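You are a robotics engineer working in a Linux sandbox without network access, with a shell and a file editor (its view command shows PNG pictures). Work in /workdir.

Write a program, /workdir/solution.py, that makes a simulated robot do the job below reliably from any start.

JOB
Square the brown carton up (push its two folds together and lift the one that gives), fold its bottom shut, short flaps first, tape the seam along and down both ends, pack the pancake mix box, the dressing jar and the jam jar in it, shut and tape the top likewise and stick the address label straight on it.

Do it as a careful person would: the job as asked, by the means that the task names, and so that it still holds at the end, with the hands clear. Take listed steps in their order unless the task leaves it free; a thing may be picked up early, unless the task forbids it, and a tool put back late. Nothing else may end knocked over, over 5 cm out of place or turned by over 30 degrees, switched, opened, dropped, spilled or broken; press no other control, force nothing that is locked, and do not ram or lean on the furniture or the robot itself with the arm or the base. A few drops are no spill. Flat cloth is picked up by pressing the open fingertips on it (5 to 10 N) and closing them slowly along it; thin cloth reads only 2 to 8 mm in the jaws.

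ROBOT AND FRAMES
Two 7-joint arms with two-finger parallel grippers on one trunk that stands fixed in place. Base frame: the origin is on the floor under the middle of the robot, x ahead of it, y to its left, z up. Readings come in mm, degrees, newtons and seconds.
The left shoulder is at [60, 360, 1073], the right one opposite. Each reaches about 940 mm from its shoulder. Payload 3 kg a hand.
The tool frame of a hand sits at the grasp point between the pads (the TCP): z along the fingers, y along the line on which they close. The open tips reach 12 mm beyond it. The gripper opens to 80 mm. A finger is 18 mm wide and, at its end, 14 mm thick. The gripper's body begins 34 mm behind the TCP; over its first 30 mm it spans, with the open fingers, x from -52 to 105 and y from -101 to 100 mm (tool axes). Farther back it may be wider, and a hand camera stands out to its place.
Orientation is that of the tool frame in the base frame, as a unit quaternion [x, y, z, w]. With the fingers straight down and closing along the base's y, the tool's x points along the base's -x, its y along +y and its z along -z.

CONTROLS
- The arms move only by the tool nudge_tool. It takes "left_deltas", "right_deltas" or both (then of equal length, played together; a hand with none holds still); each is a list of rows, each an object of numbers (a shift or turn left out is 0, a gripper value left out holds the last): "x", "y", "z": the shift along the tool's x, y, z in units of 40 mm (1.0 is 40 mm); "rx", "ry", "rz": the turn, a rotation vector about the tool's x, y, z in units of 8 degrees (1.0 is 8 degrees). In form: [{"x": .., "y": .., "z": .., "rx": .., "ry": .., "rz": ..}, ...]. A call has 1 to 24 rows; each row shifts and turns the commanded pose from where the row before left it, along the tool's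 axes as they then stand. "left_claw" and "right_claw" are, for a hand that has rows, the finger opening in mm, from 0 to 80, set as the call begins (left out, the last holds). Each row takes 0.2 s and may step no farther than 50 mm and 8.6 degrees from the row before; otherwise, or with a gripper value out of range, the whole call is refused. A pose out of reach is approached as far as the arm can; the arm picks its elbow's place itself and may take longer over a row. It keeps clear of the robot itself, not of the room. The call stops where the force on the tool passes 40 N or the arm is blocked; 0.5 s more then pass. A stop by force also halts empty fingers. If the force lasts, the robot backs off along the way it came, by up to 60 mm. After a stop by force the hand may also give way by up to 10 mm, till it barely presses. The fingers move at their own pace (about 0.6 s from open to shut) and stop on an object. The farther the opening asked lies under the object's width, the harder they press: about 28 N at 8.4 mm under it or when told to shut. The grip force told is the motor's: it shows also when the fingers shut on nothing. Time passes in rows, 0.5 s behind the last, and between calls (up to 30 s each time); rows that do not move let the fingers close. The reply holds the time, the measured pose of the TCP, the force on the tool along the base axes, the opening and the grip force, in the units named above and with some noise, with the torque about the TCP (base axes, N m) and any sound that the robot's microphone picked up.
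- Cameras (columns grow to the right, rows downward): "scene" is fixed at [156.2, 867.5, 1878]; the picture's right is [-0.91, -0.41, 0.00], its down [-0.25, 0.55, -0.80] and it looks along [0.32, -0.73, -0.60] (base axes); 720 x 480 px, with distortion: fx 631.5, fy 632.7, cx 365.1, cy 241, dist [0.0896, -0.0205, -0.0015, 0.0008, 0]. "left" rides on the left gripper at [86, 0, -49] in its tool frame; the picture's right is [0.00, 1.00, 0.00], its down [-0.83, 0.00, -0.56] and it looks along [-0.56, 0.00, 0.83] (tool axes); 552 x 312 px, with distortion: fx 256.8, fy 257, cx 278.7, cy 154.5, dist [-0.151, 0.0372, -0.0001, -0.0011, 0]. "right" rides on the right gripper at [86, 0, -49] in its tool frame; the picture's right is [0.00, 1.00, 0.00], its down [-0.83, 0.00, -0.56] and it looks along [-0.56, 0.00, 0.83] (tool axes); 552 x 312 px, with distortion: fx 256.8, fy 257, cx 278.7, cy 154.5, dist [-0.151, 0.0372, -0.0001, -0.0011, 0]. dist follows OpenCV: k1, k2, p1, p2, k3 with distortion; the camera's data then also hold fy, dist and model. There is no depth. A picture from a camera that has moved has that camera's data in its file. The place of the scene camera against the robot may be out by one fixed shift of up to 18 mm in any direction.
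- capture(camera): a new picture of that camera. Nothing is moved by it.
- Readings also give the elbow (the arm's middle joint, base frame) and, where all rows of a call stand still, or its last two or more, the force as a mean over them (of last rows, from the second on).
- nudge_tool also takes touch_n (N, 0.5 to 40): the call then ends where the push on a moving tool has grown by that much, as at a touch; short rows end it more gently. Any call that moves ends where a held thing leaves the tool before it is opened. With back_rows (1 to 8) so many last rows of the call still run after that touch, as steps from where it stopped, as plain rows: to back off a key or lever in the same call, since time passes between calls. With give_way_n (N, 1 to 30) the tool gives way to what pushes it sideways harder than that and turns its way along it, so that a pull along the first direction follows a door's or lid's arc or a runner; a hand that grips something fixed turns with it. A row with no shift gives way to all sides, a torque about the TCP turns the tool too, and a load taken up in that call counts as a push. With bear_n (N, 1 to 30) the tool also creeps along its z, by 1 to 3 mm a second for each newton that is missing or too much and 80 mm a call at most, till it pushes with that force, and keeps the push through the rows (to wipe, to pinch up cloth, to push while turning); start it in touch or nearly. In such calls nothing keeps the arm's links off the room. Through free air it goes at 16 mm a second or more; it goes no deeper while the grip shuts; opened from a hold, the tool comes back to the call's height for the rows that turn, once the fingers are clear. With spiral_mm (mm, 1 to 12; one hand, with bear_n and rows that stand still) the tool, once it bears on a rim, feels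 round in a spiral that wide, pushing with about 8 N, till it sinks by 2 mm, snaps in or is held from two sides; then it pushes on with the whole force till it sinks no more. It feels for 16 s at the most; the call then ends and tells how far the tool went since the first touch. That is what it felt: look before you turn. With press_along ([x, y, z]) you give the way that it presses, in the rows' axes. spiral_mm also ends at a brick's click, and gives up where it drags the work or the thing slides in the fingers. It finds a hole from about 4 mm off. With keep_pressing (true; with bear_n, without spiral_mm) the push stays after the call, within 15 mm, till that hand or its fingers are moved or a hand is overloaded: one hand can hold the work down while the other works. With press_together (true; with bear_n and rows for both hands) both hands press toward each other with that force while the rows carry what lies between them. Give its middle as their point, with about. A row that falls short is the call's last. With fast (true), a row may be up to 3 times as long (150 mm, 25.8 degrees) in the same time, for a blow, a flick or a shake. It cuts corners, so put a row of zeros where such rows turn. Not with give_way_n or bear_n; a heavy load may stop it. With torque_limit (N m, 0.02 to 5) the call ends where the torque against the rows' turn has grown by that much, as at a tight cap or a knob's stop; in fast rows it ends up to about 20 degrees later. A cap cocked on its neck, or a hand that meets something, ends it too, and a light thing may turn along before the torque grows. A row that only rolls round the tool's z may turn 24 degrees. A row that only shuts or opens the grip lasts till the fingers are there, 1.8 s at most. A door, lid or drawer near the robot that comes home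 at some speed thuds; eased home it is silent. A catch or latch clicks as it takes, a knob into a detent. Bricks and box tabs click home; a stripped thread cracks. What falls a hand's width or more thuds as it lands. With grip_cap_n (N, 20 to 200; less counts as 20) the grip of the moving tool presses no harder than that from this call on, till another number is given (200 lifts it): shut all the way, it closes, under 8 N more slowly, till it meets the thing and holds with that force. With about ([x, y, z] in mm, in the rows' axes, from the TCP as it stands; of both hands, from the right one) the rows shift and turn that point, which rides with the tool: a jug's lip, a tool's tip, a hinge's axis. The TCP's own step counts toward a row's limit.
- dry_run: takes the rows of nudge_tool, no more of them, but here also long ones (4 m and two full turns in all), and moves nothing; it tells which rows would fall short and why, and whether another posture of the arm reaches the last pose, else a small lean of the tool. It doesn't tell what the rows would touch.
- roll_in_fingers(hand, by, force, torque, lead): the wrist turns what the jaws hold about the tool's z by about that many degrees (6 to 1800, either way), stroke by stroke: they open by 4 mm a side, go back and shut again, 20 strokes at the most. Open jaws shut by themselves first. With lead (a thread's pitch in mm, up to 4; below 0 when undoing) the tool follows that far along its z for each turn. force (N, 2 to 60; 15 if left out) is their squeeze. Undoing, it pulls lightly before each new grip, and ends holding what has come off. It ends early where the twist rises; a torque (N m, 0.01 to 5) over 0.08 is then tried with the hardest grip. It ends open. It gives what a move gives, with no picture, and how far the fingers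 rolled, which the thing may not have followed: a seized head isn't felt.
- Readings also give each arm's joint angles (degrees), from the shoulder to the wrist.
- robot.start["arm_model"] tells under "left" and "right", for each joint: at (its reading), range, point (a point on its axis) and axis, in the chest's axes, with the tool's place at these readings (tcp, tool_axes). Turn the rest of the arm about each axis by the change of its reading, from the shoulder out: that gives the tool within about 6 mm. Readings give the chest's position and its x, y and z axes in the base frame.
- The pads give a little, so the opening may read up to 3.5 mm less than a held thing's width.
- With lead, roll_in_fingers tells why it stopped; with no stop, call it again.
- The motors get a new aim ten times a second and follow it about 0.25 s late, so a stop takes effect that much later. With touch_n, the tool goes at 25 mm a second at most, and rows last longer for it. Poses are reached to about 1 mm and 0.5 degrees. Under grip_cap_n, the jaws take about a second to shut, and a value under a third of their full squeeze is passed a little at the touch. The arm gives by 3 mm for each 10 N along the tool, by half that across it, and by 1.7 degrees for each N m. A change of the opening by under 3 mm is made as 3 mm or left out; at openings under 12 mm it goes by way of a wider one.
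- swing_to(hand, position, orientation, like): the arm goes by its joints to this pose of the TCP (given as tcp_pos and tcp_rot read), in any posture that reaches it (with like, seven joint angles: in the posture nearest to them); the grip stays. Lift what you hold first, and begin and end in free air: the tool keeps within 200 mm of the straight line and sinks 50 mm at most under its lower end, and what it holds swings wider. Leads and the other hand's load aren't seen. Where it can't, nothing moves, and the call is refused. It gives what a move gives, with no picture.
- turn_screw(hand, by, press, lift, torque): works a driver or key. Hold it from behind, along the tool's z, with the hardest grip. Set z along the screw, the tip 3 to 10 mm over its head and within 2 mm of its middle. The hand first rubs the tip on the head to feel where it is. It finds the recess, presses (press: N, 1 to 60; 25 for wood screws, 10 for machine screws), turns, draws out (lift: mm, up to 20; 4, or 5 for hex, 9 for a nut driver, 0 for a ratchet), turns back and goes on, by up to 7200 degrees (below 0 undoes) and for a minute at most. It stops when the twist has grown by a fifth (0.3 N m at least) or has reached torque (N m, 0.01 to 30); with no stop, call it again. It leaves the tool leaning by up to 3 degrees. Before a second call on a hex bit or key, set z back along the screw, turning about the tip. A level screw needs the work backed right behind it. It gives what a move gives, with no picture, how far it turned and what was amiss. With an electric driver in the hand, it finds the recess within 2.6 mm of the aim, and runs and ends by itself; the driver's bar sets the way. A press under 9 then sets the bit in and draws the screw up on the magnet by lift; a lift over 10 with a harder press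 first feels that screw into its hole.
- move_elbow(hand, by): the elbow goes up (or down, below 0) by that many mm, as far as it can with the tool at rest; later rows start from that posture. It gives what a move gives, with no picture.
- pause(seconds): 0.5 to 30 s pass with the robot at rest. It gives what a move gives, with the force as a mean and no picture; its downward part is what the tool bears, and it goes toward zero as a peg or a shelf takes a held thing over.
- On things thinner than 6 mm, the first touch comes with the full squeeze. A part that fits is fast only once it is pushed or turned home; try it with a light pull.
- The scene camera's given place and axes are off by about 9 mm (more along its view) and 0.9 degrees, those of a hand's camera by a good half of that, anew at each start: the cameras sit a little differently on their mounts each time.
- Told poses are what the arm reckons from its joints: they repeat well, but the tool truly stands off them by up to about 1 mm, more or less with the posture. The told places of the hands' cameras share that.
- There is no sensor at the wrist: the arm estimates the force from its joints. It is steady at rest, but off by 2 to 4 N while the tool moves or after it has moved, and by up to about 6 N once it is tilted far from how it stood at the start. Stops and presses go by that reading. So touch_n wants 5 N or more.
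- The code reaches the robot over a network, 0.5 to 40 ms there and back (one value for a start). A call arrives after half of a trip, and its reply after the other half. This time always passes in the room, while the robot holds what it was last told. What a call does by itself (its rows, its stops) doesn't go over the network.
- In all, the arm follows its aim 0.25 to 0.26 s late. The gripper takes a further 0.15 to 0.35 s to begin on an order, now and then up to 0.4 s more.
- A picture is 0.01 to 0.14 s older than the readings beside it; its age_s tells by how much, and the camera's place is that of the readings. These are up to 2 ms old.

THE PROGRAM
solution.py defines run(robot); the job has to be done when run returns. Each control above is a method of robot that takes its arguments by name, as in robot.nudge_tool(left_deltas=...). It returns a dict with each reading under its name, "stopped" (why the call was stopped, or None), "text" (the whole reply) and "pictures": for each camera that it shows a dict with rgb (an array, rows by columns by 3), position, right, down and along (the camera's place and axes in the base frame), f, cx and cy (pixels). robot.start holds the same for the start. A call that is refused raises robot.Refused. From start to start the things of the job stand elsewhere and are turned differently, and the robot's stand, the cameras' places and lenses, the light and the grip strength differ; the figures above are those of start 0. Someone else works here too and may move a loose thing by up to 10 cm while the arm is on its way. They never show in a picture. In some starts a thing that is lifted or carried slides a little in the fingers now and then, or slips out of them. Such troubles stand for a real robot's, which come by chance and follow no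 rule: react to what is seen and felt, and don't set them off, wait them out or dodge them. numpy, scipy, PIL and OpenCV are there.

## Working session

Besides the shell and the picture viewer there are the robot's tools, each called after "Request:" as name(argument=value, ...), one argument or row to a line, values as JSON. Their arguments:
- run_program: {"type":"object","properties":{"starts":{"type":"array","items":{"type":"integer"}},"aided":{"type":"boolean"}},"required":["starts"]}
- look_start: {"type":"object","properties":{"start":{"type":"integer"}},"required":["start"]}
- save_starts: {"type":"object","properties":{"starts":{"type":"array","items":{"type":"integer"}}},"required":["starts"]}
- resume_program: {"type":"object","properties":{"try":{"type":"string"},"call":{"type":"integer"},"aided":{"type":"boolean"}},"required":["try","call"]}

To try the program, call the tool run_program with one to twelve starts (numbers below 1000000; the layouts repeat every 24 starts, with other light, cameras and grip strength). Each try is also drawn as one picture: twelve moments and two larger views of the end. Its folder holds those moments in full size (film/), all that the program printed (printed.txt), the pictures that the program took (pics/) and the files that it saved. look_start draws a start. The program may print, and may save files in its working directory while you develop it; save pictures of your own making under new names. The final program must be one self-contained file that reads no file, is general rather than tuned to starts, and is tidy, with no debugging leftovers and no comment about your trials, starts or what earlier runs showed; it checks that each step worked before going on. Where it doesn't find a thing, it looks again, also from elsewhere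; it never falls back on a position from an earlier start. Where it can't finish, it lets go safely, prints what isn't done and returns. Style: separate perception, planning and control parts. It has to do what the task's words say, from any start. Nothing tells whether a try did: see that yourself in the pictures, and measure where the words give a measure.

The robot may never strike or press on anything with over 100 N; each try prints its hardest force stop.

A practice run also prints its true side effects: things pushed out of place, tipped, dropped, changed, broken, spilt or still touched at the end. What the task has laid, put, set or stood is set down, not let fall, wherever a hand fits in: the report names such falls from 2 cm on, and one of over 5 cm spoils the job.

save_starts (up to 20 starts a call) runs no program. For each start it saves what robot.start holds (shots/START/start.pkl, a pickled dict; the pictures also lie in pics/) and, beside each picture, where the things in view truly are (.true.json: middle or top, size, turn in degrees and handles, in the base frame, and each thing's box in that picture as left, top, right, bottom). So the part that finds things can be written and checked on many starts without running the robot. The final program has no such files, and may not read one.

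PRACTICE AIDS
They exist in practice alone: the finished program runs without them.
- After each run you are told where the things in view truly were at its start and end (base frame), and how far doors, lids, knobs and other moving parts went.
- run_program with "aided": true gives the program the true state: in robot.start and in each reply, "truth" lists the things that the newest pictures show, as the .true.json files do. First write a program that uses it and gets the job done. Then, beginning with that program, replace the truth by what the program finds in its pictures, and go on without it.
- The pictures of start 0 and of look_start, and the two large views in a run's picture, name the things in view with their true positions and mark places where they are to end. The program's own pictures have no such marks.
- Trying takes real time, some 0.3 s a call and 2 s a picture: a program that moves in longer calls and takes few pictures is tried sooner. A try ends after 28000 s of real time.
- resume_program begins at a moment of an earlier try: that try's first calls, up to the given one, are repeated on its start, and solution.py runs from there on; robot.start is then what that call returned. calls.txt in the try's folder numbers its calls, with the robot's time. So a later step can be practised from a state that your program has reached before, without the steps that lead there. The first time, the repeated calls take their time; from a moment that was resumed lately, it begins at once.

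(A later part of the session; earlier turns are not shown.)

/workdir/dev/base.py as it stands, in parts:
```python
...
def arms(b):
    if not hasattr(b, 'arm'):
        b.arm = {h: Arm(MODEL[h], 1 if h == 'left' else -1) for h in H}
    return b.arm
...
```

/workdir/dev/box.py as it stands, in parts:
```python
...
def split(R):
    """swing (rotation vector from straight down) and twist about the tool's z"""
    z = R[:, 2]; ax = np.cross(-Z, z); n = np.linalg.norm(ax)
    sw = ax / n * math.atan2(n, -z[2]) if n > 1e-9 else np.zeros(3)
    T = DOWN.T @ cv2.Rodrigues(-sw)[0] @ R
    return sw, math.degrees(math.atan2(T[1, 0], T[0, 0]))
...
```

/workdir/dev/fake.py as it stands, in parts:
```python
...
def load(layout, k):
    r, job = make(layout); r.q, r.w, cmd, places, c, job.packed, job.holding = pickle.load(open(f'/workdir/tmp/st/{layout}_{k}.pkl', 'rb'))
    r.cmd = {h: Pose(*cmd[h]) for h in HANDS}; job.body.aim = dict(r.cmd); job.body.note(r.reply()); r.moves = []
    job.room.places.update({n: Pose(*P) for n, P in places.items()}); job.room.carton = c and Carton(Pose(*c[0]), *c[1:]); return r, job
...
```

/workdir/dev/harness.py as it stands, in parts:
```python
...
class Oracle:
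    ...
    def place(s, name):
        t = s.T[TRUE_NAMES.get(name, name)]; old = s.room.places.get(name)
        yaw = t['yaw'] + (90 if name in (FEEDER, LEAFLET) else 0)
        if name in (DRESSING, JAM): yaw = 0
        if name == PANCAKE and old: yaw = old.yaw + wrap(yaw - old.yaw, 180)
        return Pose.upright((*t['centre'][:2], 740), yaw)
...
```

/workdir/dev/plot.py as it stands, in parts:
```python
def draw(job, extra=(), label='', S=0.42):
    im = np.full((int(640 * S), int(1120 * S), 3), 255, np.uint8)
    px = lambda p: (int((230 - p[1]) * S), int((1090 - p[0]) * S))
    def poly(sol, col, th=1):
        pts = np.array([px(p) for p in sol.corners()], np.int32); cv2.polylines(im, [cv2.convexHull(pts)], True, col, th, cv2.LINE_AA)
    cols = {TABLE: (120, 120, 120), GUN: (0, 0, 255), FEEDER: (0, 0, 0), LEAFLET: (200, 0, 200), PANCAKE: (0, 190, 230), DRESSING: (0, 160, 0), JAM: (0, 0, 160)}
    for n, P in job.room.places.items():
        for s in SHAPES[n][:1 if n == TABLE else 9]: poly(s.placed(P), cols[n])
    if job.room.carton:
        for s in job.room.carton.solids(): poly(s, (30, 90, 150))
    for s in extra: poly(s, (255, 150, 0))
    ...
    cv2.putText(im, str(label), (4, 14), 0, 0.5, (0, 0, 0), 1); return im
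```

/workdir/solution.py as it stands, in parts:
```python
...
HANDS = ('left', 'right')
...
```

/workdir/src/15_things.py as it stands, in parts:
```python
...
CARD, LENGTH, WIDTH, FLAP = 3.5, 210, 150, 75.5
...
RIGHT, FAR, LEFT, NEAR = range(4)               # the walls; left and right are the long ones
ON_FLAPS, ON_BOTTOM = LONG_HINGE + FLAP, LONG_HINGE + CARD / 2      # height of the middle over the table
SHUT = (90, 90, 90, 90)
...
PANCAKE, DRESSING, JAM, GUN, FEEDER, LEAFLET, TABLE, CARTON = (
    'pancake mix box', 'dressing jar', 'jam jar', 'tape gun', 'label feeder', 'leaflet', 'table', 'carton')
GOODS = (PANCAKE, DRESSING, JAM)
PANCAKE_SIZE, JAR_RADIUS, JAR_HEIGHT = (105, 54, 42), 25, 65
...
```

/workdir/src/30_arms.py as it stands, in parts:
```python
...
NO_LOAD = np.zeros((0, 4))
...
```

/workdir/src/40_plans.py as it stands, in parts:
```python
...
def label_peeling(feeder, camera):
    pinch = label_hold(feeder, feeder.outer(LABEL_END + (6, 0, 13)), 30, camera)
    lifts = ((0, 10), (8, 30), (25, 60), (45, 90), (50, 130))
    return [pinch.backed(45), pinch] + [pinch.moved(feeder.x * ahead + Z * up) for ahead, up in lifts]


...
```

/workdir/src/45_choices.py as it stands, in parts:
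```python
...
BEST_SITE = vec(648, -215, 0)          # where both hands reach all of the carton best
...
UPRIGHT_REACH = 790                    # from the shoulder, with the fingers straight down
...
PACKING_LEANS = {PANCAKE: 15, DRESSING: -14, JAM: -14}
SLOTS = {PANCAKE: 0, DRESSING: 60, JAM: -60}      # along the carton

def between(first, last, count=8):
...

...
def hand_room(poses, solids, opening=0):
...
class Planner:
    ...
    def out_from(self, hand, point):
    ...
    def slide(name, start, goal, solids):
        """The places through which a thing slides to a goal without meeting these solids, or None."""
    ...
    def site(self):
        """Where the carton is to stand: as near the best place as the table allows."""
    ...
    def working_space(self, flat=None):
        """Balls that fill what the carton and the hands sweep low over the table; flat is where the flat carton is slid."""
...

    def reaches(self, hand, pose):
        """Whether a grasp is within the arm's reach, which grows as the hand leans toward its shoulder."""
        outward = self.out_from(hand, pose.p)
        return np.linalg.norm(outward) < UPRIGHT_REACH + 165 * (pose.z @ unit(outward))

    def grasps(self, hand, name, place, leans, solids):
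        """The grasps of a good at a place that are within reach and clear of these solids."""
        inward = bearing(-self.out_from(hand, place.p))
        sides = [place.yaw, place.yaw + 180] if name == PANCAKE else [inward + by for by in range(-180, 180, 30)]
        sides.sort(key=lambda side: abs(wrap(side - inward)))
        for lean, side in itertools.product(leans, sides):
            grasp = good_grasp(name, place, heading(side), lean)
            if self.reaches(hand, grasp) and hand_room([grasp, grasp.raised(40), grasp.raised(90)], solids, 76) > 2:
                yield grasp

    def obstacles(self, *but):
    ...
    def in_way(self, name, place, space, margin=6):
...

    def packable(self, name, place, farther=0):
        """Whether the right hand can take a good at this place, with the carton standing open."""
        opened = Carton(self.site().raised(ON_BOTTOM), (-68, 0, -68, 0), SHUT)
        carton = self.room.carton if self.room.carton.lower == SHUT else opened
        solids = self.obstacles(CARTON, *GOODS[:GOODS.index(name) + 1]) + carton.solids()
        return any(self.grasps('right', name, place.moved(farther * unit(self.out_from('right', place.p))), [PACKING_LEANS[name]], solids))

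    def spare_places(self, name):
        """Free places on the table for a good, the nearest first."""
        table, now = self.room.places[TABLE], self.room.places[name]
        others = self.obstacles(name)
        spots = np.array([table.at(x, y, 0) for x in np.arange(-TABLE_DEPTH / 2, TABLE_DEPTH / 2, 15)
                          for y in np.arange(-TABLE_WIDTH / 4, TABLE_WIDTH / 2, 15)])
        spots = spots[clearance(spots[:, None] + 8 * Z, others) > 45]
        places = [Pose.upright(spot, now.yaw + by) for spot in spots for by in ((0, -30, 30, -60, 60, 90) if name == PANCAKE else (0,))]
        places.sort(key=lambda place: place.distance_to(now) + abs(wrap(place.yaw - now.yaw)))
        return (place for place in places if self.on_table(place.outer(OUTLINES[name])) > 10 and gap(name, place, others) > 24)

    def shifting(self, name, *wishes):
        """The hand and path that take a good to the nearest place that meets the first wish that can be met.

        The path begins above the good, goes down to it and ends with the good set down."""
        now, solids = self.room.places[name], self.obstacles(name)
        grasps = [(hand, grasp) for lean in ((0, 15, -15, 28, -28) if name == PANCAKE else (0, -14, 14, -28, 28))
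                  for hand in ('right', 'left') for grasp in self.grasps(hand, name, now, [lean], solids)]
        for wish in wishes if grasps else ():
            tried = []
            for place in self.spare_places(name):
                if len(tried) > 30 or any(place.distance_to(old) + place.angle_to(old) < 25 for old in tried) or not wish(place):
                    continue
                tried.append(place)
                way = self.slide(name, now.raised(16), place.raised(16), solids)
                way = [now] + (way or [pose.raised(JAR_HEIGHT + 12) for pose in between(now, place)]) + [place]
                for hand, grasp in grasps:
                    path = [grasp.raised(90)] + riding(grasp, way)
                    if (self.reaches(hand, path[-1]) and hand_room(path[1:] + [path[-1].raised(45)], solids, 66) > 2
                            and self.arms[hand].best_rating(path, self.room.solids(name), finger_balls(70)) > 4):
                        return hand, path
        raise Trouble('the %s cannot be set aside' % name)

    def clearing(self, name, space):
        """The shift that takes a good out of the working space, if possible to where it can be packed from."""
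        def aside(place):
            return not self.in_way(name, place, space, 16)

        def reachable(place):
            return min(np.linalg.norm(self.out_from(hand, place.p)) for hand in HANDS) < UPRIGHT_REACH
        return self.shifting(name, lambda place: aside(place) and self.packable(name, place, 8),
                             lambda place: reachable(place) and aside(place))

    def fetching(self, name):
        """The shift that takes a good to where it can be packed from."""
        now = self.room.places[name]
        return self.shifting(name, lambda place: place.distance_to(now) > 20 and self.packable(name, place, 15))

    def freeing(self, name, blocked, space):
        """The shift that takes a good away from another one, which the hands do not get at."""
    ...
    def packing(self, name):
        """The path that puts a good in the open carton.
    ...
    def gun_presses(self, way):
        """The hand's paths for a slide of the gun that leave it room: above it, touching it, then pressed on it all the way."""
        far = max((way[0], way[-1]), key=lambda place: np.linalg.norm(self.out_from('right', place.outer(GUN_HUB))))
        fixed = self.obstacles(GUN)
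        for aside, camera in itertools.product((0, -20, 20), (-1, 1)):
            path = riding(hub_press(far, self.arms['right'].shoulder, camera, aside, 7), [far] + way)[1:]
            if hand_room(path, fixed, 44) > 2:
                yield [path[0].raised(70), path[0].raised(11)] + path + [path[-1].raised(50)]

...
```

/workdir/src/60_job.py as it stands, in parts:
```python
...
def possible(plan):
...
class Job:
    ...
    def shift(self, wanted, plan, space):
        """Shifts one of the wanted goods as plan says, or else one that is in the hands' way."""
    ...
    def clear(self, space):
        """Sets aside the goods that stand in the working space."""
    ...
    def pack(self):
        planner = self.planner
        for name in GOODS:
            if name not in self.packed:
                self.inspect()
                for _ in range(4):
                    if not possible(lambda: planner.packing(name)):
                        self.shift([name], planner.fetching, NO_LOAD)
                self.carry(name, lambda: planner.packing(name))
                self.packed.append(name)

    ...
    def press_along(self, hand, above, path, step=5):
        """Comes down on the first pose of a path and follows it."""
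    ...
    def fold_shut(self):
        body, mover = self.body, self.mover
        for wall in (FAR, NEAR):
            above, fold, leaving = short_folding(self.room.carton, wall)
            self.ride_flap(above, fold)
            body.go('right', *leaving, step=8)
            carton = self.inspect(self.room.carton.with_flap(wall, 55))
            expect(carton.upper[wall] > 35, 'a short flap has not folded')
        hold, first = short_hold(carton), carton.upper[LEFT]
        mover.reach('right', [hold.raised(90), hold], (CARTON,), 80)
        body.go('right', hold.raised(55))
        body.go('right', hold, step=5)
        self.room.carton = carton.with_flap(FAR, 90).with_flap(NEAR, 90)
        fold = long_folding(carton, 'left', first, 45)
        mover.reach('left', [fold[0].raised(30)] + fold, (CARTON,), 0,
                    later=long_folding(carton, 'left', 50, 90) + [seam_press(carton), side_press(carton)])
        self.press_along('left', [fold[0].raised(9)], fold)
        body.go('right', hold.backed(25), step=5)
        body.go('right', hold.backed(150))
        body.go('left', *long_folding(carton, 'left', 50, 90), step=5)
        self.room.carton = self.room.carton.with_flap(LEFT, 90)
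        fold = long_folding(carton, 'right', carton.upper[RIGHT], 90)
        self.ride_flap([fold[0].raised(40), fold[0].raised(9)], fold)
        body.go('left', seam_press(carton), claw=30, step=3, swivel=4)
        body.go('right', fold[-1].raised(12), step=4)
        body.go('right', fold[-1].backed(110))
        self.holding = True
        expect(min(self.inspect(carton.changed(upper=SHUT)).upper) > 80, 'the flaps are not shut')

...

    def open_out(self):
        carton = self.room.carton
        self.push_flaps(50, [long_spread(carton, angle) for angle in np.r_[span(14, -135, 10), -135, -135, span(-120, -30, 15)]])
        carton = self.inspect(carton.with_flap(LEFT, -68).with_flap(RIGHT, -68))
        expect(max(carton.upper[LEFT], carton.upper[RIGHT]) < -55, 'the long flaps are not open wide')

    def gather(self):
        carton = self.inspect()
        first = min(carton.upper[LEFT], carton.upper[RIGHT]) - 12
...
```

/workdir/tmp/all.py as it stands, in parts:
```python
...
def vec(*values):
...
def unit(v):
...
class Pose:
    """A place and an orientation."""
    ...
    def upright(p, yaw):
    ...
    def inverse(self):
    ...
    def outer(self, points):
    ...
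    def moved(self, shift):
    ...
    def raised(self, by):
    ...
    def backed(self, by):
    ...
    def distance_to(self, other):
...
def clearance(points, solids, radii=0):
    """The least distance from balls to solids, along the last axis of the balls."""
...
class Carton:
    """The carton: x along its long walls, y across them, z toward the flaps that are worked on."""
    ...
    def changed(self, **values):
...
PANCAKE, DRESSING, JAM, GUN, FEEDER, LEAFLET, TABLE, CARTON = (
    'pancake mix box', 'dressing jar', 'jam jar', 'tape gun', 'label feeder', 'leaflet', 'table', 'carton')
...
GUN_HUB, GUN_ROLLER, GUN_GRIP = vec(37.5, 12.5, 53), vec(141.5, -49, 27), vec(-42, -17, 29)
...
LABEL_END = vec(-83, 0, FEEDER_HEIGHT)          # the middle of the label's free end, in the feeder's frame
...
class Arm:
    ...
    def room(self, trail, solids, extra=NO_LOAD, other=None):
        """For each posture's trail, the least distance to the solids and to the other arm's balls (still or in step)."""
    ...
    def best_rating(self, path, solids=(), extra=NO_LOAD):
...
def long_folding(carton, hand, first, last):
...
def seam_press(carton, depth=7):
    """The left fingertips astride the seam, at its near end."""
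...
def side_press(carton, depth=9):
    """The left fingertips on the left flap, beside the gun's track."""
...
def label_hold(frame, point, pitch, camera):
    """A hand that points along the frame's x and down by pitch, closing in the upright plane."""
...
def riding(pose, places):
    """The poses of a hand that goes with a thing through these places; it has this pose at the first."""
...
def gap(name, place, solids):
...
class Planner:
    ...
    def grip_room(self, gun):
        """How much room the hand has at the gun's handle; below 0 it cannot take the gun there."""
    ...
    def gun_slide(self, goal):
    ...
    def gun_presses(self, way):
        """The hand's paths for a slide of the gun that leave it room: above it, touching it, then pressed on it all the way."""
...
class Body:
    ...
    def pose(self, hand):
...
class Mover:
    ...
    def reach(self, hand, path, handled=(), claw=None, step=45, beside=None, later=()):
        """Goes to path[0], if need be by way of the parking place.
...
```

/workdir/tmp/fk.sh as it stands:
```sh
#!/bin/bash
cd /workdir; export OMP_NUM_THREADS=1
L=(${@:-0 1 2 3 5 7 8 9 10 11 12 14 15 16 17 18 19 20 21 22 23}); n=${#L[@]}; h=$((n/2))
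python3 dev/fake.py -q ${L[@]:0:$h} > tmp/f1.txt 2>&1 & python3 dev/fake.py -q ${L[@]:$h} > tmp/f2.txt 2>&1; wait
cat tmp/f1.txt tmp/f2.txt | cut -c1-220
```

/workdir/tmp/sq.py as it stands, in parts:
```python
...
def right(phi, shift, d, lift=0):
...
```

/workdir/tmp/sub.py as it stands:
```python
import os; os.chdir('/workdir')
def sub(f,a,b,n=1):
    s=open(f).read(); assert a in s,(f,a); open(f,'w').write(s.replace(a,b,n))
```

```bash
cd /workdir && python3 - <<'E'
exec(open('/workdir/tmp/sub.py').read())
sub('src/60_job.py','''        mover.reach('left', [fold[0].raised(30)] + fold, (CARTON,), 0,
                    later=long_folding(carton, 'left', 50, 90) + [seam_press(carton), side_press(carton)])
        self.press_along('left', [fold[0].raised(9)], fold)''','''        above = [fold[0].raised(20).moved(carton.pose.y * 60), fold[0].raised(20), fold[0].raised(9)]
        mover.reach('left', above + fold, (CARTON,), 0,
                    later=long_folding(carton, 'left', 50, 90) + [seam_press(carton), side_press(carton)])
        self.press_along('left', above[1:], fold)''')

# staging of the goods
sub('src/45_choices.py','''    def packable(self, name, place, farther=0):
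        """Whether the right hand can take a good at this place, with the carton standing open."""
        opened = Carton(self.site().raised(ON_BOTTOM), (-68, 0, -68, 0), SHUT)
        carton = self.room.carton if self.room.carton.lower == SHUT else opened
        solids = self.obstacles(CARTON, *GOODS[:GOODS.index(name) + 1]) + carton.solids()
        return any(self.grasps('right', name, place.moved(farther * unit(self.out_from('right', place.p))), [PACKING_LEANS[name]], solids))
''','''    def at_its_turn(self, name):
        """What will stand round a good when it is to be packed."""
        carton = self.room.carton if self.room.carton.lower == SHUT else Carton(self.site().raised(ON_BOTTOM), lower=SHUT)
        if carton.upper[LEFT] > -30:
            carton = carton.changed(upper=(-68, 0, -68, 0))
        return self.obstacles(CARTON, *GOODS[:GOODS.index(name) + 1]) + carton.solids()

    def packable(self, name, place, spare=0):
        """Whether the right hand will be able to take a good at this place as it has to for packing."""
        return any(self.grasps('right', name, place, [PACKING_LEANS[name]], self.at_its_turn(name), spare))

    def takeable(self, name, place, spare=0):
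        """Whether a hand will be able to take a good at this place in some way."""
        solids = self.at_its_turn(name)
        return any(any(self.grasps(hand, name, place, SHIFTING_LEANS, solids, spare)) for hand in HANDS)
''')
sub('src/45_choices.py','''    def reaches(self, hand, pose):''','''    def reaches(self, hand, pose, spare=0):''')
sub('src/45_choices.py','''np.linalg.norm(outward) < UPRIGHT_REACH + 165''','''np.linalg.norm(outward) + spare < UPRIGHT_REACH + 165''')
sub('src/45_choices.py','''    def grasps(self, hand, name, place, leans, solids):
        """The grasps of a good at a place that are within reach and clear of these solids."""''','''    def grasps(self, hand, name, place, leans, solids, spare=0):
        """The grasps of a good at a place that are within reach and clear of these solids, with so much to spare."""''')
sub('src/45_choices.py','''            if self.reaches(hand, grasp) and hand_room([grasp, grasp.raised(40), grasp.raised(90)], solids, 76) > 2:''','''            if self.reaches(hand, grasp, spare) and hand_room([grasp, grasp.raised(40), grasp.raised(90)], solids, 76) > 2 + spare / 2:''')
sub('src/45_choices.py','''SLOTS = {''','''SHIFTING_LEANS = (0, -14, 14, -28, 28)
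SLOTS = {''')
sub('src/45_choices.py','''        grasps = [(hand, grasp) for lean in ((0, 15, -15, 28, -28) if name == PANCAKE else (0, -14, 14, -28, 28))
                  for hand in ('right', 'left') for grasp in self.grasps(hand, name, now, [lean], solids)]''','''        grasps = [(hand, grasp) for lean in SHIFTING_LEANS for hand in ('right', 'left')
                  for grasp in self.grasps(hand, name, now, [lean], solids)]''')
sub('src/45_choices.py','''                way = self.slide(name, now.raised(16), place.raised(16), solids)
                way = [now] + (way or [pose.raised(JAR_HEIGHT + 12) for pose in between(now, place)]) + [place]
                for hand, grasp in grasps:
                    path = [grasp.raised(90)] + riding(grasp, way)''','''                ways = (self.slide(name, now.raised(height), place.raised(height), solids) for height in CARRYING_HEIGHTS)
                way = next(filter(None, ways), None)
                for hand, grasp in grasps if way else ():
                    path = [grasp.raised(90)] + riding(grasp, [now] + way + [place])''')
sub('src/45_choices.py','''SLOTS = {''','''CARRYING_HEIGHTS = (16, JAR_HEIGHT + 14, 2 * ON_BOTTOM + FLAP + 14)
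SLOTS = {''')
sub('src/45_choices.py','''        def reachable(place):
            return min(np.linalg.norm(self.out_from(hand, place.p)) for hand in HANDS) < UPRIGHT_REACH
        return self.shifting(name, lambda place: aside(place) and self.packable(name, place, 8),
                             lambda place: reachable(place) and aside(place))

    def fetching(self, name):
        """The shift that takes a good to where it can be packed from."""
        now = self.room.places[name]
        return self.shifting(name, lambda place: place.distance_to(now) > 20 and self.packable(name, place, 15))
''','''        return self.shifting(name, lambda place: aside(place) and self.packable(name, place, 8),
                             lambda place: aside(place) and self.takeable(name, place, 8), aside)

    def fetching(self, name, space):
        """The shift that takes a good to where it can be packed from."""
        now = self.room.places[name]
        return self.shifting(name, lambda place: place.distance_to(now) > 20 and not self.in_way(name, place, space)
                             and self.packable(name, place, 14))
''')
sub('src/45_choices.py','''        """Free places on the table for a good, the nearest first."""''','''        """Free places on the table for a good, the nearest first.  The right side is needed till the carton is upright."""''')
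sub('src/45_choices.py','''        spots = spots[clearance(spots[:, None] + 8 * Z, others) > 45]''','''        spots = spots[(clearance(spots[:, None] + 8 * Z, others) > 45) & ((spots[:, 1] > BEST_SITE[1]) | (self.room.carton.lower == SHUT))]''')
sub('src/60_job.py','''                        self.shift([name], planner.fetching, NO_LOAD)''','''                        self.shift([name], lambda name: planner.fetching(name, NO_LOAD), NO_LOAD)''')
sub('src/60_job.py','''    def open_out(self):
        carton = self.room.carton
''','''    def open_out(self):
        planner, carton = self.planner, self.room.carton
        space = planner.working_space()
        for name in GOODS * 2:
            if not planner.takeable(name, self.room.places[name], 6):
                self.shift([name], lambda name: planner.fetching(name, space), space)
        self.clear(space)
''')
E
time tmp/fk.sh | grep -v "^   q"
```

```text
  no way right [ 647. -579.  988.] -> [ 588. -565.  850.] other gap 0
   no posture at [ 588. -565.  850.]
   no posture at [ 588. -565.  850.]
0:12 label TROUBLE the right hand finds no way there [('label', 1615), ('approach', 1315), ('reach', 87), ('reach', 1199)]
0 end 984 438 d p p* d* j*
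1:11 tape      t 920 n423 cpu  5 swings 1 gap  18 (25, 2) (9, 4) (66, 'jam j') (3, 'tape ') 
1 end 1005 470 p j p* d* j*
2:5 tape      t 450 n205 cpu 12 swings 1 gap  18 (27, 4) (9, 4) (110, 'panca') (11, 'label') 
2 end 1142 526 d j d d p p* d* j*
3:11 tape      t 983 n446 cpu  9 swings 1 gap  13 (25, 2) (14, 4) (66, 'jam j') (-8, 'tape ') 
3:12 label     t1070 n495 cpu  2 swings 2 gap 206 (27, 4) (9, 5) (417, 'table') (23, 'table') 
3 end 1070 495 p d j p* d* j*
5:11 tape      t1015 n453 cpu  9 swings 0 gap  18 (26, 2) (9, 4) (66, 'jam j') (6, 'label') 
5 end 1104 502 p d p* d* j j*
7 end 1084 495 p d p* d* j j*
8:8 pack      t 632 n292 cpu  4 swings 0 gap  58 (27, 4) (7, 4) (417, 'panca') (12, 'dress') 
8 end 1049 473 p p* d* j j*
9 end 1133 516 j p p* d d* j j*
10:2 square_up t 123 n 70 cpu  1 swings 1 gap  93 (8, 7) (43, 7) (-1, 'table') (21, 'label') 
10:5 tape      t 430 n200 cpu  6 swings 1 gap  18 (27, 4) (9, 4) (101, 'jam j') (-7, 'tape ') 
10:11 tape      t 959 n438 cpu  7 swings 0 gap  18 (25, 2) (10, 4) (66, 'jam j') (-7, 'tape ') 
10 end 1045 485 p d p* d d* j*
11 end 1039 461 d p* d* j*
12:7 open_out  t 571 n258 cpu  2 swings 1 gap  47 (27, 4) (8, 4) (37, 'jam j') (28, 'dress') 
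12 end 1094 498 j p d p* d* j*
14 end 1071 474 p d p* d* j*
15:2 square_up t 105 n 55 cpu  2 swings 1 gap  97 (7, 7) (41, 7) (-1, 'table') (23, 'label') 
15:5 tape      t 443 n189 cpu 11 swings 0 gap  18 (27, 4) (3, 4) (111, 'jam j') (12, 'label') 
15:6 turn_over t 502 n214 cpu  6 swings 1 gap 175 (19, 4) (3, 4) (11, 'table') (23, 'table') 
15:11 tape      t1008 n438 cpu 11 swings 0 gap  18 (25, 2) (1, 4) (67, 'jam j') (12, 'label') 
15:12 label     t1095 n486 cpu  2 swings 1 gap 227 (27, 4) (1, 4) (417, 'table') (23, 'table') 
15 end 1095 486 p j p* d* j*
16:10 fold_shut t 872 n416 cpu  5 swings 1 gap  -4 (16, 6) (27, 4) (61, 'jam j') (41, 'jam j') ([1472, 1141], [26, 3])
16:11 tape      t1049 n492 cpu  5 swings 1 gap  18 (27, 2) (9, 4) (66, 'jam j') (3, 'tape ') 
  no way right [ 622. -578.  988.] -> [ 571. -545.  850.] other gap 0
   no posture at [ 571. -545.  850.]
   no posture at [ 571. -545.  850.]
16:12 label TROUBLE the right hand finds no way there [('label', 1615), ('approach', 1315), ('reach', 87), ('reach', 1199)]
16 end 1055 497 d j p j j p p* d* j*
17:8 pack TROUBLE the right hand cannot reach there [('pack', 1379), ('carry', 104), ('carry', 1335), ('approach', 1313), ('<lambda>', 1379), ('packing', 1038), ('best', 856)]
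17 end 671 312 p p* j j j j
18:2 square_up t 143 n 87 cpu  3 swings 2 gap  87 (6, 7) (46, 2) (-1, 'table') (17, 'label') 
18:5 tape      t 471 n223 cpu  7 swings 1 gap  18 (27, 4) (9, 4) (111, 'jam j') (12, 'tape ') 
18:12 label     t1112 n513 cpu  2 swings 1 gap 226 (27, 4) (9, 5) (417, 'table') (31, 'label') 
18 end 1112 513 j p d p* d d* j*
19:7 open_out  t 590 n266 cpu  5 swings 2 gap  47 (9, 7) (14, 1) (4, 'jam j') (90, 'label') 
19:11 tape TROUBLE there is no room to take the tape gun [('tape', 1573), ('take_gun', 1541), ('slide_gun', 1528), ('approach', 1313), ('<lambda>', 1528), ('gun_fetching', 1065)]
19 end 830 382 j d p p* d* j*
20:8 pack      t 646 n295 cpu  6 swings 0 gap  35 (25, 4) (6, 4) (28, 'jam j') (12, 'dress') 
20:11 tape      t 971 n430 cpu 13 swings 1 gap  10 (26, 2) (14, 4) (66, 'jam j') (-3, 'tape ') 
20:12 label     t1064 n478 cpu  2 swings 0 gap 299 (27, 4) (9, 5) (417, 'table') (23, 'table') 
20 end 1064 478 p p* d* j j*
21:2 square_up t 131 n 76 cpu  6 swings 3 gap  59 (4, 2) (30, 2) (-1, 'table') (18, 'label') 
21:5 tape      t 442 n209 cpu  5 swings 0 gap  13 (27, 4) (11, 4) (109, 'panca') (-6, 'tape ') 
21:11 tape      t 967 n447 cpu  4 swings 0 gap  13 (25, 2) (16, 4) (67, 'jam j') (-6, 'tape ') 
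  no way right [ 602. -629.  988.] -> [ 546. -605.  850.] other gap 0
   no posture at [ 546. -605.  850.]
   no posture at [ 546. -605.  850.]
21:12 label TROUBLE the right hand finds no way there [('label', 1615), ('approach', 1315), ('reach', 87), ('reach', 1199)]
21 end 974 452 p j p* d d* j*
22 end 1024 468 p p* d* j j*
23 end 1084 495 p d p* d* j j*
real	8m39.549s
user	16m3.584s
sys	0m0.944s
```

```bash
cd /workdir && cat > tmp/pl.py <<'E'
import sys
A=[tuple(map(int,a.split(':'))) for a in sys.argv[1:]]
sys.argv=['x']; __name__='m'
exec(open('/workdir/dev/fake.py').read()); exec(open('/workdir/dev/plot.py').read())
ims=[]
for L,k in A:
    r,job=load(L,k); ims.append(draw(job,label='%d:%d'%(L,k)))
ims+=ims[:len(ims)%2]
cv2.imwrite('/workdir/tmp/pl.png',np.vstack([np.hstack(ims[i:i+2]) for i in range(0,len(ims),2)]))
E
OMP_NUM_THREADS=1 python3 tmp/pl.py 17:8 19:5 19:11 15:5 0:12 21:12
cat > tmp/t.py <<'E'
import sys
sys.argv=['x']; __name__='m'
exec(open('/workdir/dev/fake.py').read())
for L in (0,16,21,3,11,19):
    r,job=load(L,11); f=job.room.places[FEEDER]; arm=job.mover.arms['right']; print(L,f.p,f.yaw)
    for pitch in (30,38,45):
        print('  ',pitch,[[round(arm.best_rating([ (lambda P:P.backed(b))(label_hold(f@Pose.upright((0,0,0),yaw), f.outer(LABEL_END+(6,0,13)),pitch,cam)) for b in (35,0)])) for yaw in (-15,0,15)] for cam in (-1,1)])
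E
OMP_NUM_THREADS=1 python3 tmp/t.py
```

```text
0 [ 699. -599.  740.] -17.000000000000004
   30 [[9, -99, 11], [9, -99, 21]]
   38 [[21, 16, 15], [21, 16, 27]]
   45 [[27, 27, 27], [27, 27, 27]]
16 [ 674. -598.  740.] -26.999999999999993
   30 [[24, -99, -99], [24, -99, -99]]
   38 [[27, 16, 16], [27, 16, 16]]
   45 [[27, 27, 27], [27, 27, 27]]
21 [ 652. -654.  740.] -25.0
   30 [[12, -99, 13], [11, -99, 16]]
   38 [[21, 14, 21], [21, 14, 25]]
   45 [[27, 27, 27], [27, 27, 27]]
3 [ 741. -581.  740.] -7.0
   30 [[-99, 11, 26], [-99, 13, 27]]
   38 [[18, 19, 21], [19, 25, 27]]
   45 [[27, 27, 27], [27, 27, 27]]
11 [ 713. -615.  740.] 0.0
   30 [[6, 15, 26], [8, 27, 27]]
   38 [[20, 27, 27], [20, 27, 27]]
   45 [[27, 27, 27], [27, 27, 27]]
19 [ 756. -586.  740.] 19.0
   30 [[23, 27, 27], [27, 27, 27]]
   38 [[27, 27, 27], [27, 27, 27]]
   45 [[27, 27, 27], [27, 27, 27]]
```

View /workdir/tmp/pl.png

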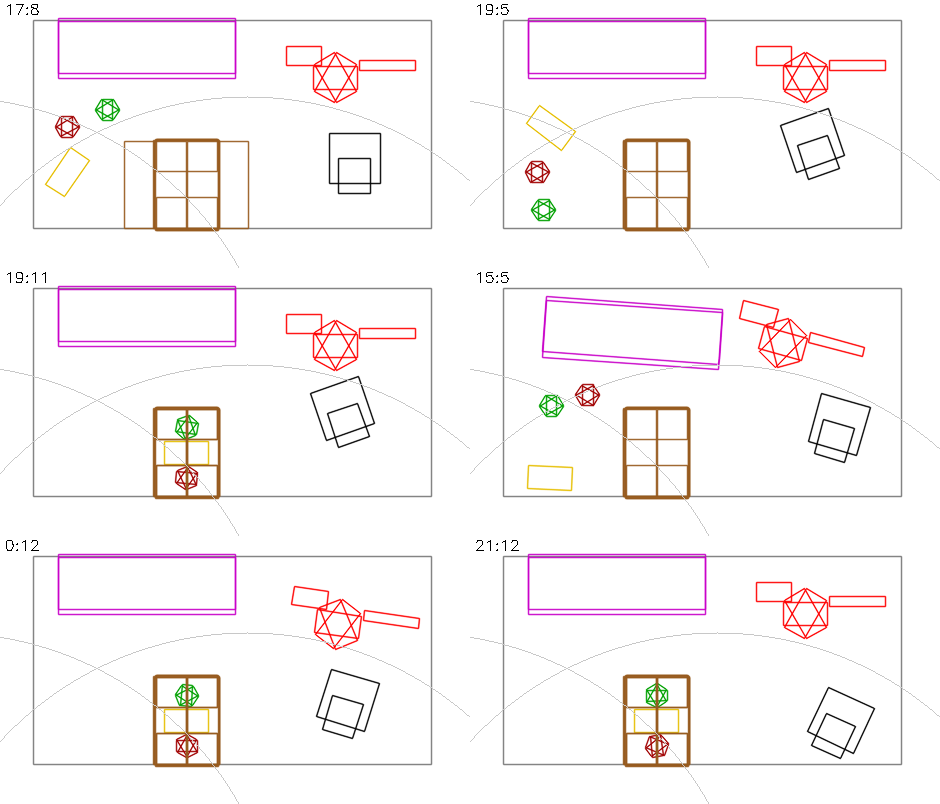

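```bash
cd /workdir && cat > tmp/t.py <<'E'
import sys
sys.argv=['x']; __name__='m'
exec(open('/workdir/dev/fake.py').read())
for k in (5,11):
    r,job=load(19,k); pl=job.planner; now=job.room.places[GUN]; print(now.p,now.yaw)
    others=pl.room.solids(GUN,TABLE); hub = Pose(GUN_HUB * (1, 1, 0))
    places = [(now @ hub).moved(vec(ahead, aside, 0)) @ Pose.upright((0, 0, 0), yaw) @ hub.inverse()
                  for ahead in range(-220, 1, 12) for aside in range(-36, 220, 12) for yaw in (0, -10, 10, -20, 20, 30)]
    n=0
    for place in places:
        if pl.grip_room(place)>=3 and gap(GUN,place,others)>=3:
            way=pl.gun_slide(place); n+=1
            print('  ',place.p,round(place.yaw),round(pl.grip_room(place)),round(gap(GUN,place,others)),bool(way), way and len(list(pl.gun_presses(way))))
            if n>12:break
E
OMP_NUM_THREADS=1 python3 tmp/t.py; ls runs | head -30; ls dev
```

```text
[ 917. -606.  740.] 90.0
   [ 738. -403.  740.] 120 3 3 False None
   [ 738. -391.  740.] 120 7 3 False None
   [ 750. -427.  740.] 120 6 3 True 1
   [ 750. -415.  740.] 120 10 3 True 1
   [ 774. -427.  740.] 120 6 4 True 0
   [ 774. -415.  740.] 120 17 3 True 1
   [ 774. -403.  740.] 120 29 4 True 0
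   [ 781. -431.  740.] 110 10 7 True 0
   [ 787. -399.  740.] 100 5 13 True 0
   [ 787. -387.  740.] 100 9 9 True 0
   [ 799. -435.  740.] 100 5 12 False None
   [ 799. -423.  740.] 100 8 16 False None
   [ 805. -419.  740.] 110 13 11 True 0
[ 917. -606.  740.] 90.00000000000003
   [ 787. -399.  740.] 100 5 13 True 0
   [ 787. -387.  740.] 100 9 8 True 0
   [ 799. -435.  740.] 100 5 12 False None
   [ 799. -423.  740.] 100 8 16 False None
   [ 805. -419.  740.] 110 13 11 True 0
   [ 799. -411.  740.] 100 12 20 False None
   [ 805. -407.  740.] 110 24 11 False None
   [ 799. -399.  740.] 100 16 23 True 0
   [ 805. -395.  740.] 110 27 11 True 0
   [ 799. -387.  740.] 100 19 11 False None
   [ 805. -383.  740.] 110 27 11 False None
   [ 811. -435.  740.] 100 5 24 True 0
   [ 811. -423.  740.] 100 16 28 False None
002_start1
004_start8
005_start0
005_start1
005_start10
005_start12
005_start13
005_start15
005_start16
005_start2
005_start3
005_start4
005_start5
005_start6
006_start1
007_start7
008_start11
009_start11
010_start11
011_start11
012_start1
013_start1
014_start11
015_start1
016_start1
017_start11
018_start11
019_start11
020_start11
021_start11
base.py
box.py
cam.py
fake.py
harness.py
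kin.py
plot.py
```

```bash
cd /workdir && python3 - <<'E'
exec(open('/workdir/tmp/sub.py').read())
sub('src/60_job.py','''        for name in GOODS * 2:
            if not planner.takeable(name, self.room.places[name], 6):
                self.shift([name], lambda name: planner.fetching(name, space), space)
''','''        for name in GOODS * 2:
            place, fetch = self.room.places[name], functools.partial(planner.fetching, space=space)
            if not planner.takeable(name, place, 6) or not planner.packable(name, place, 4) and possible(lambda: fetch(name)):
                self.shift([name], fetch, space)
''')
sub('src/40_plans.py','''(6, 0, 13)), 30, camera)''','''(6, 0, 13)), 37, camera)''')
sub('src/45_choices.py','''itertools.product((0, -20, 20), (-1, 1))''','''itertools.product((0, -20, 20, -40, 40), (-1, 1))''')
E
ls runs/05[5-9]*/look*.pkl runs/06*/look*.pkl | wc -l
cat > tmp/t.py <<'E'
import pickle,glob,cv2,numpy as np
ims=[]
for f in sorted(glob.glob('/workdir/runs/05[5-9]*/look*.pkl')+glob.glob('/workdir/runs/06*/look*.pkl')):
    d=pickle.load(open(f,'rb')); c=d['after']['carton']
    print(f[14:17],f[-7:-4],d['kind'],d['name'],np.round(c['upper']) if d['kind']=='inspect' else '',end=' | ')
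E
python3 tmp/t.py
```

```text
39
055 001 inspect None [1. 0. 1. 1.] | 055 002 inspect None [-68.   0. -68.   1.] | 055 003 inspect None [-67.  -1. -68.   1.] | 055 004 inspect None [-67.  -1. -68.  -1.] | 055 005 inspect None [-67.  -1. -68.  -1.] | 055 006 locate pancake mix box  | 055 007 locate pancake mix box  | 057 001 inspect None [-67.  -1. -68.  -1.] | 057 002 locate pancake mix box  | 057 003 locate pancake mix box  | 057 004 inspect None [-67.  -1. -68.  -1.] | 057 005 locate dressing jar  | 057 006 locate dressing jar  | 057 007 inspect None [-68.  -1. -68.  -1.] | 057 008 locate jam jar  | 057 009 locate jam jar  | 057 010 inspect None [-68.  -1. -68.  -1.] | 057 011 inspect None [ 4. -1.  2. -1.] | 058 001 inspect None [-68.  -1. -68.  -1.] | 058 002 inspect None [-10.  -1. -10.  -1.] | 058 003 inspect None [-10.  55. -10.  -1.] | 058 004 inspect None [-10.  55. -10.  54.] | 058 005 inspect None [-10.  80.  17.  81.] | 060 001 inspect None [90. 90. 90. 90.] | 060 002 locate tape gun  | 060 003 locate tape gun  | 061 001 locate tape gun  | 061 002 locate tape gun  | 061 003 locate tape gun  | 061 004 locate tape gun  | 061 005 locate tape gun  | 061 006 locate tape gun  | 061 007 locate tape gun  | 061 008 locate tape gun  | 061 009 locate tape gun  | 061 010 locate tape gun  | 061 011 inspect None [90. 90. 90. 90.] | 061 012 locate label feeder  | 061 013 locate label feeder  | 
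```

```bash
cd /workdir && cat > tmp/t.py <<'E'
import pickle,glob,cv2,numpy as np
ims=[]
for r,n in [(55,1),(57,1),(57,2),(57,3),(57,5),(57,6),(58,4),(60,1),(60,2),(61,2),(61,11),(61,13)]:
    d=pickle.load(open(glob.glob('/workdir/runs/%03d*/look%03d.pkl'%(r,n))[0],'rb'))
    ims.append(cv2.imdecode(d['views'][0]['png'],1)[:,:,::-1])
cv2.imwrite('/workdir/tmp/m.png',np.vstack([np.hstack(ims[i:i+3]) for i in range(0,12,3)]))
E
python3 tmp/t.py
```

```text
(no output)
```

View /workdir/tmp/m.png

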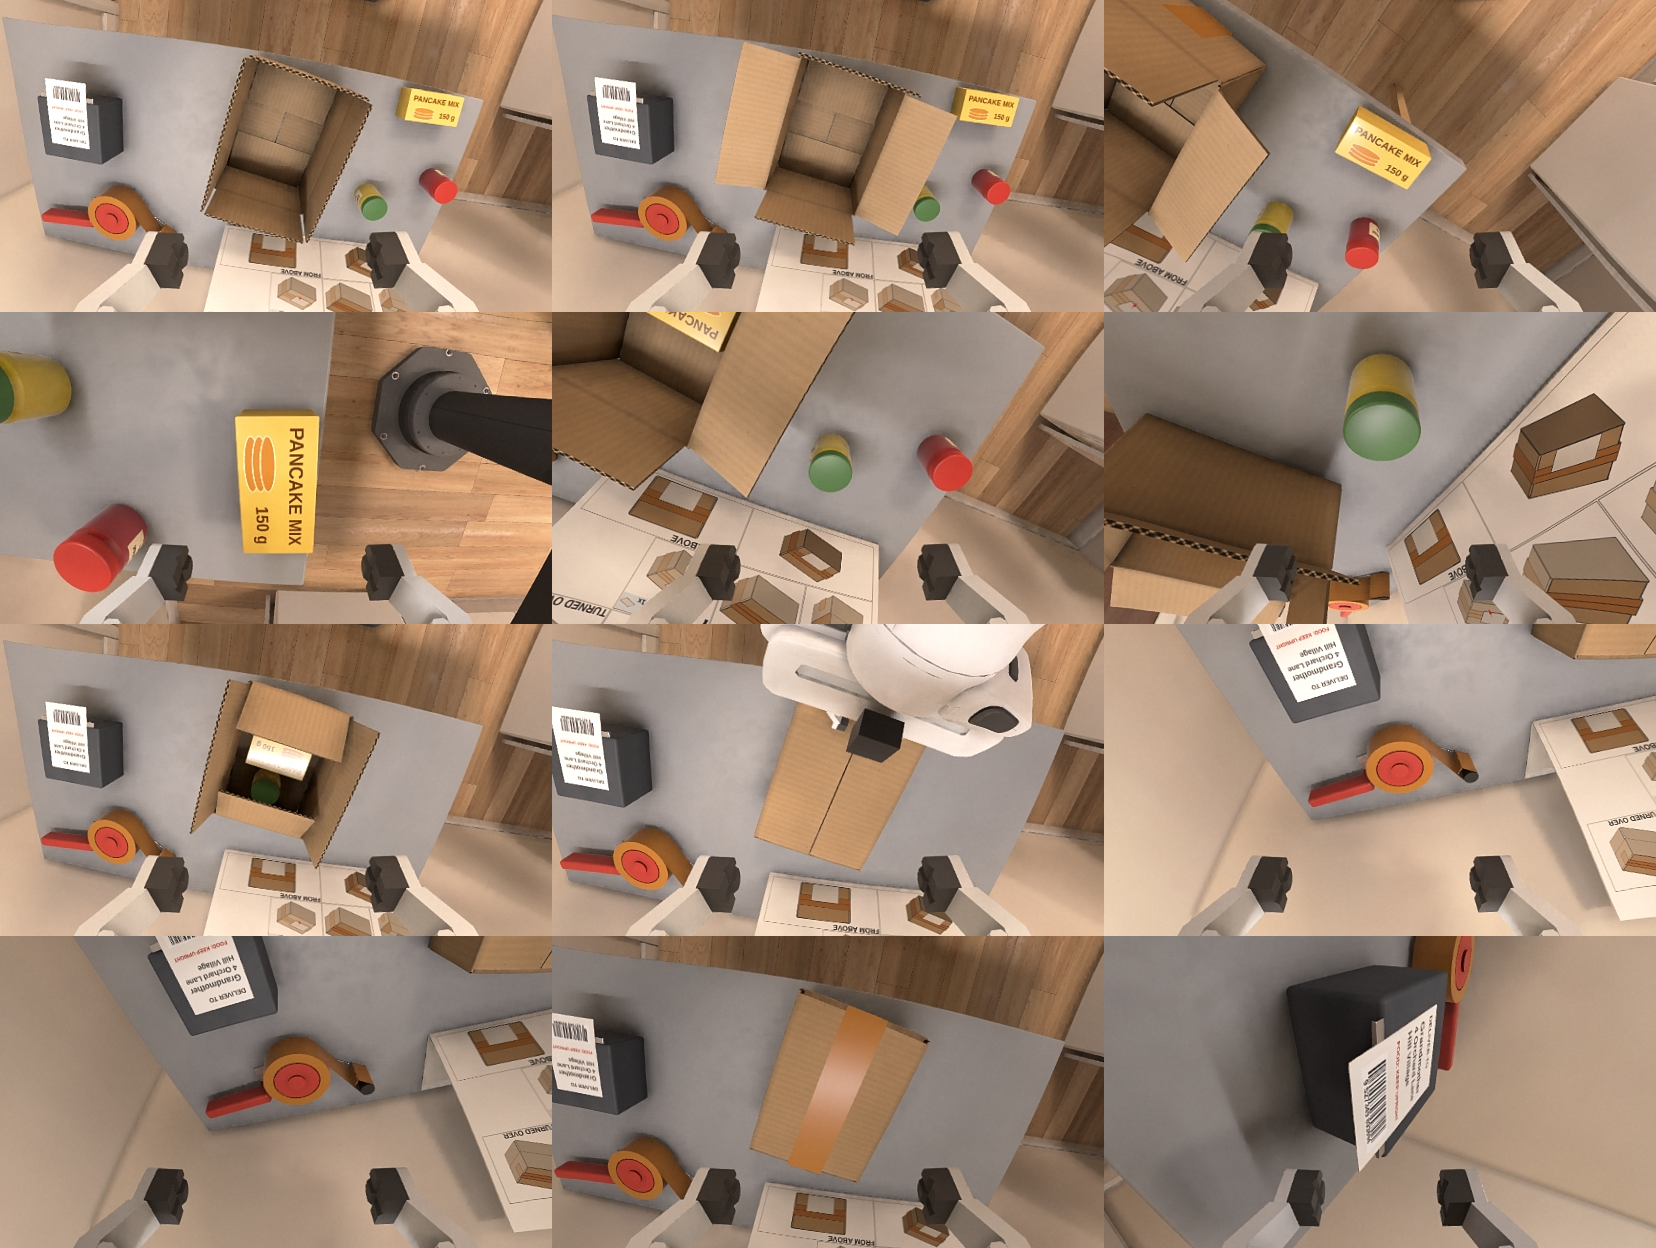

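```bash
cd /workdir && ls runs/005_start0/pics | head; python3 -c "import cv2; print(cv2.__version__, hasattr(cv2,'SIFT_create'))"; cat > tmp/t.py <<'E'
import pickle,glob,cv2,numpy as np
ims=[]
for L in (0,1,2,3,4,5,6,10,12,13,15,16):
    fs=sorted(glob.glob('/workdir/runs/005_start%d/pics/*right.png'%L)); ims.append(cv2.imread(fs[min(2,len(fs)-1)]))
cv2.imwrite('/workdir/tmp/m.png',np.vstack([np.hstack(ims[i:i+3]) for i in range(0,12,3)]))
E
python3 tmp/t.py
```

```text
000_left.json
000_left.png
000_right.json
000_right.png
000_scene.json
000_scene.png
002_right.json
002_right.png
4.12.0 True
```

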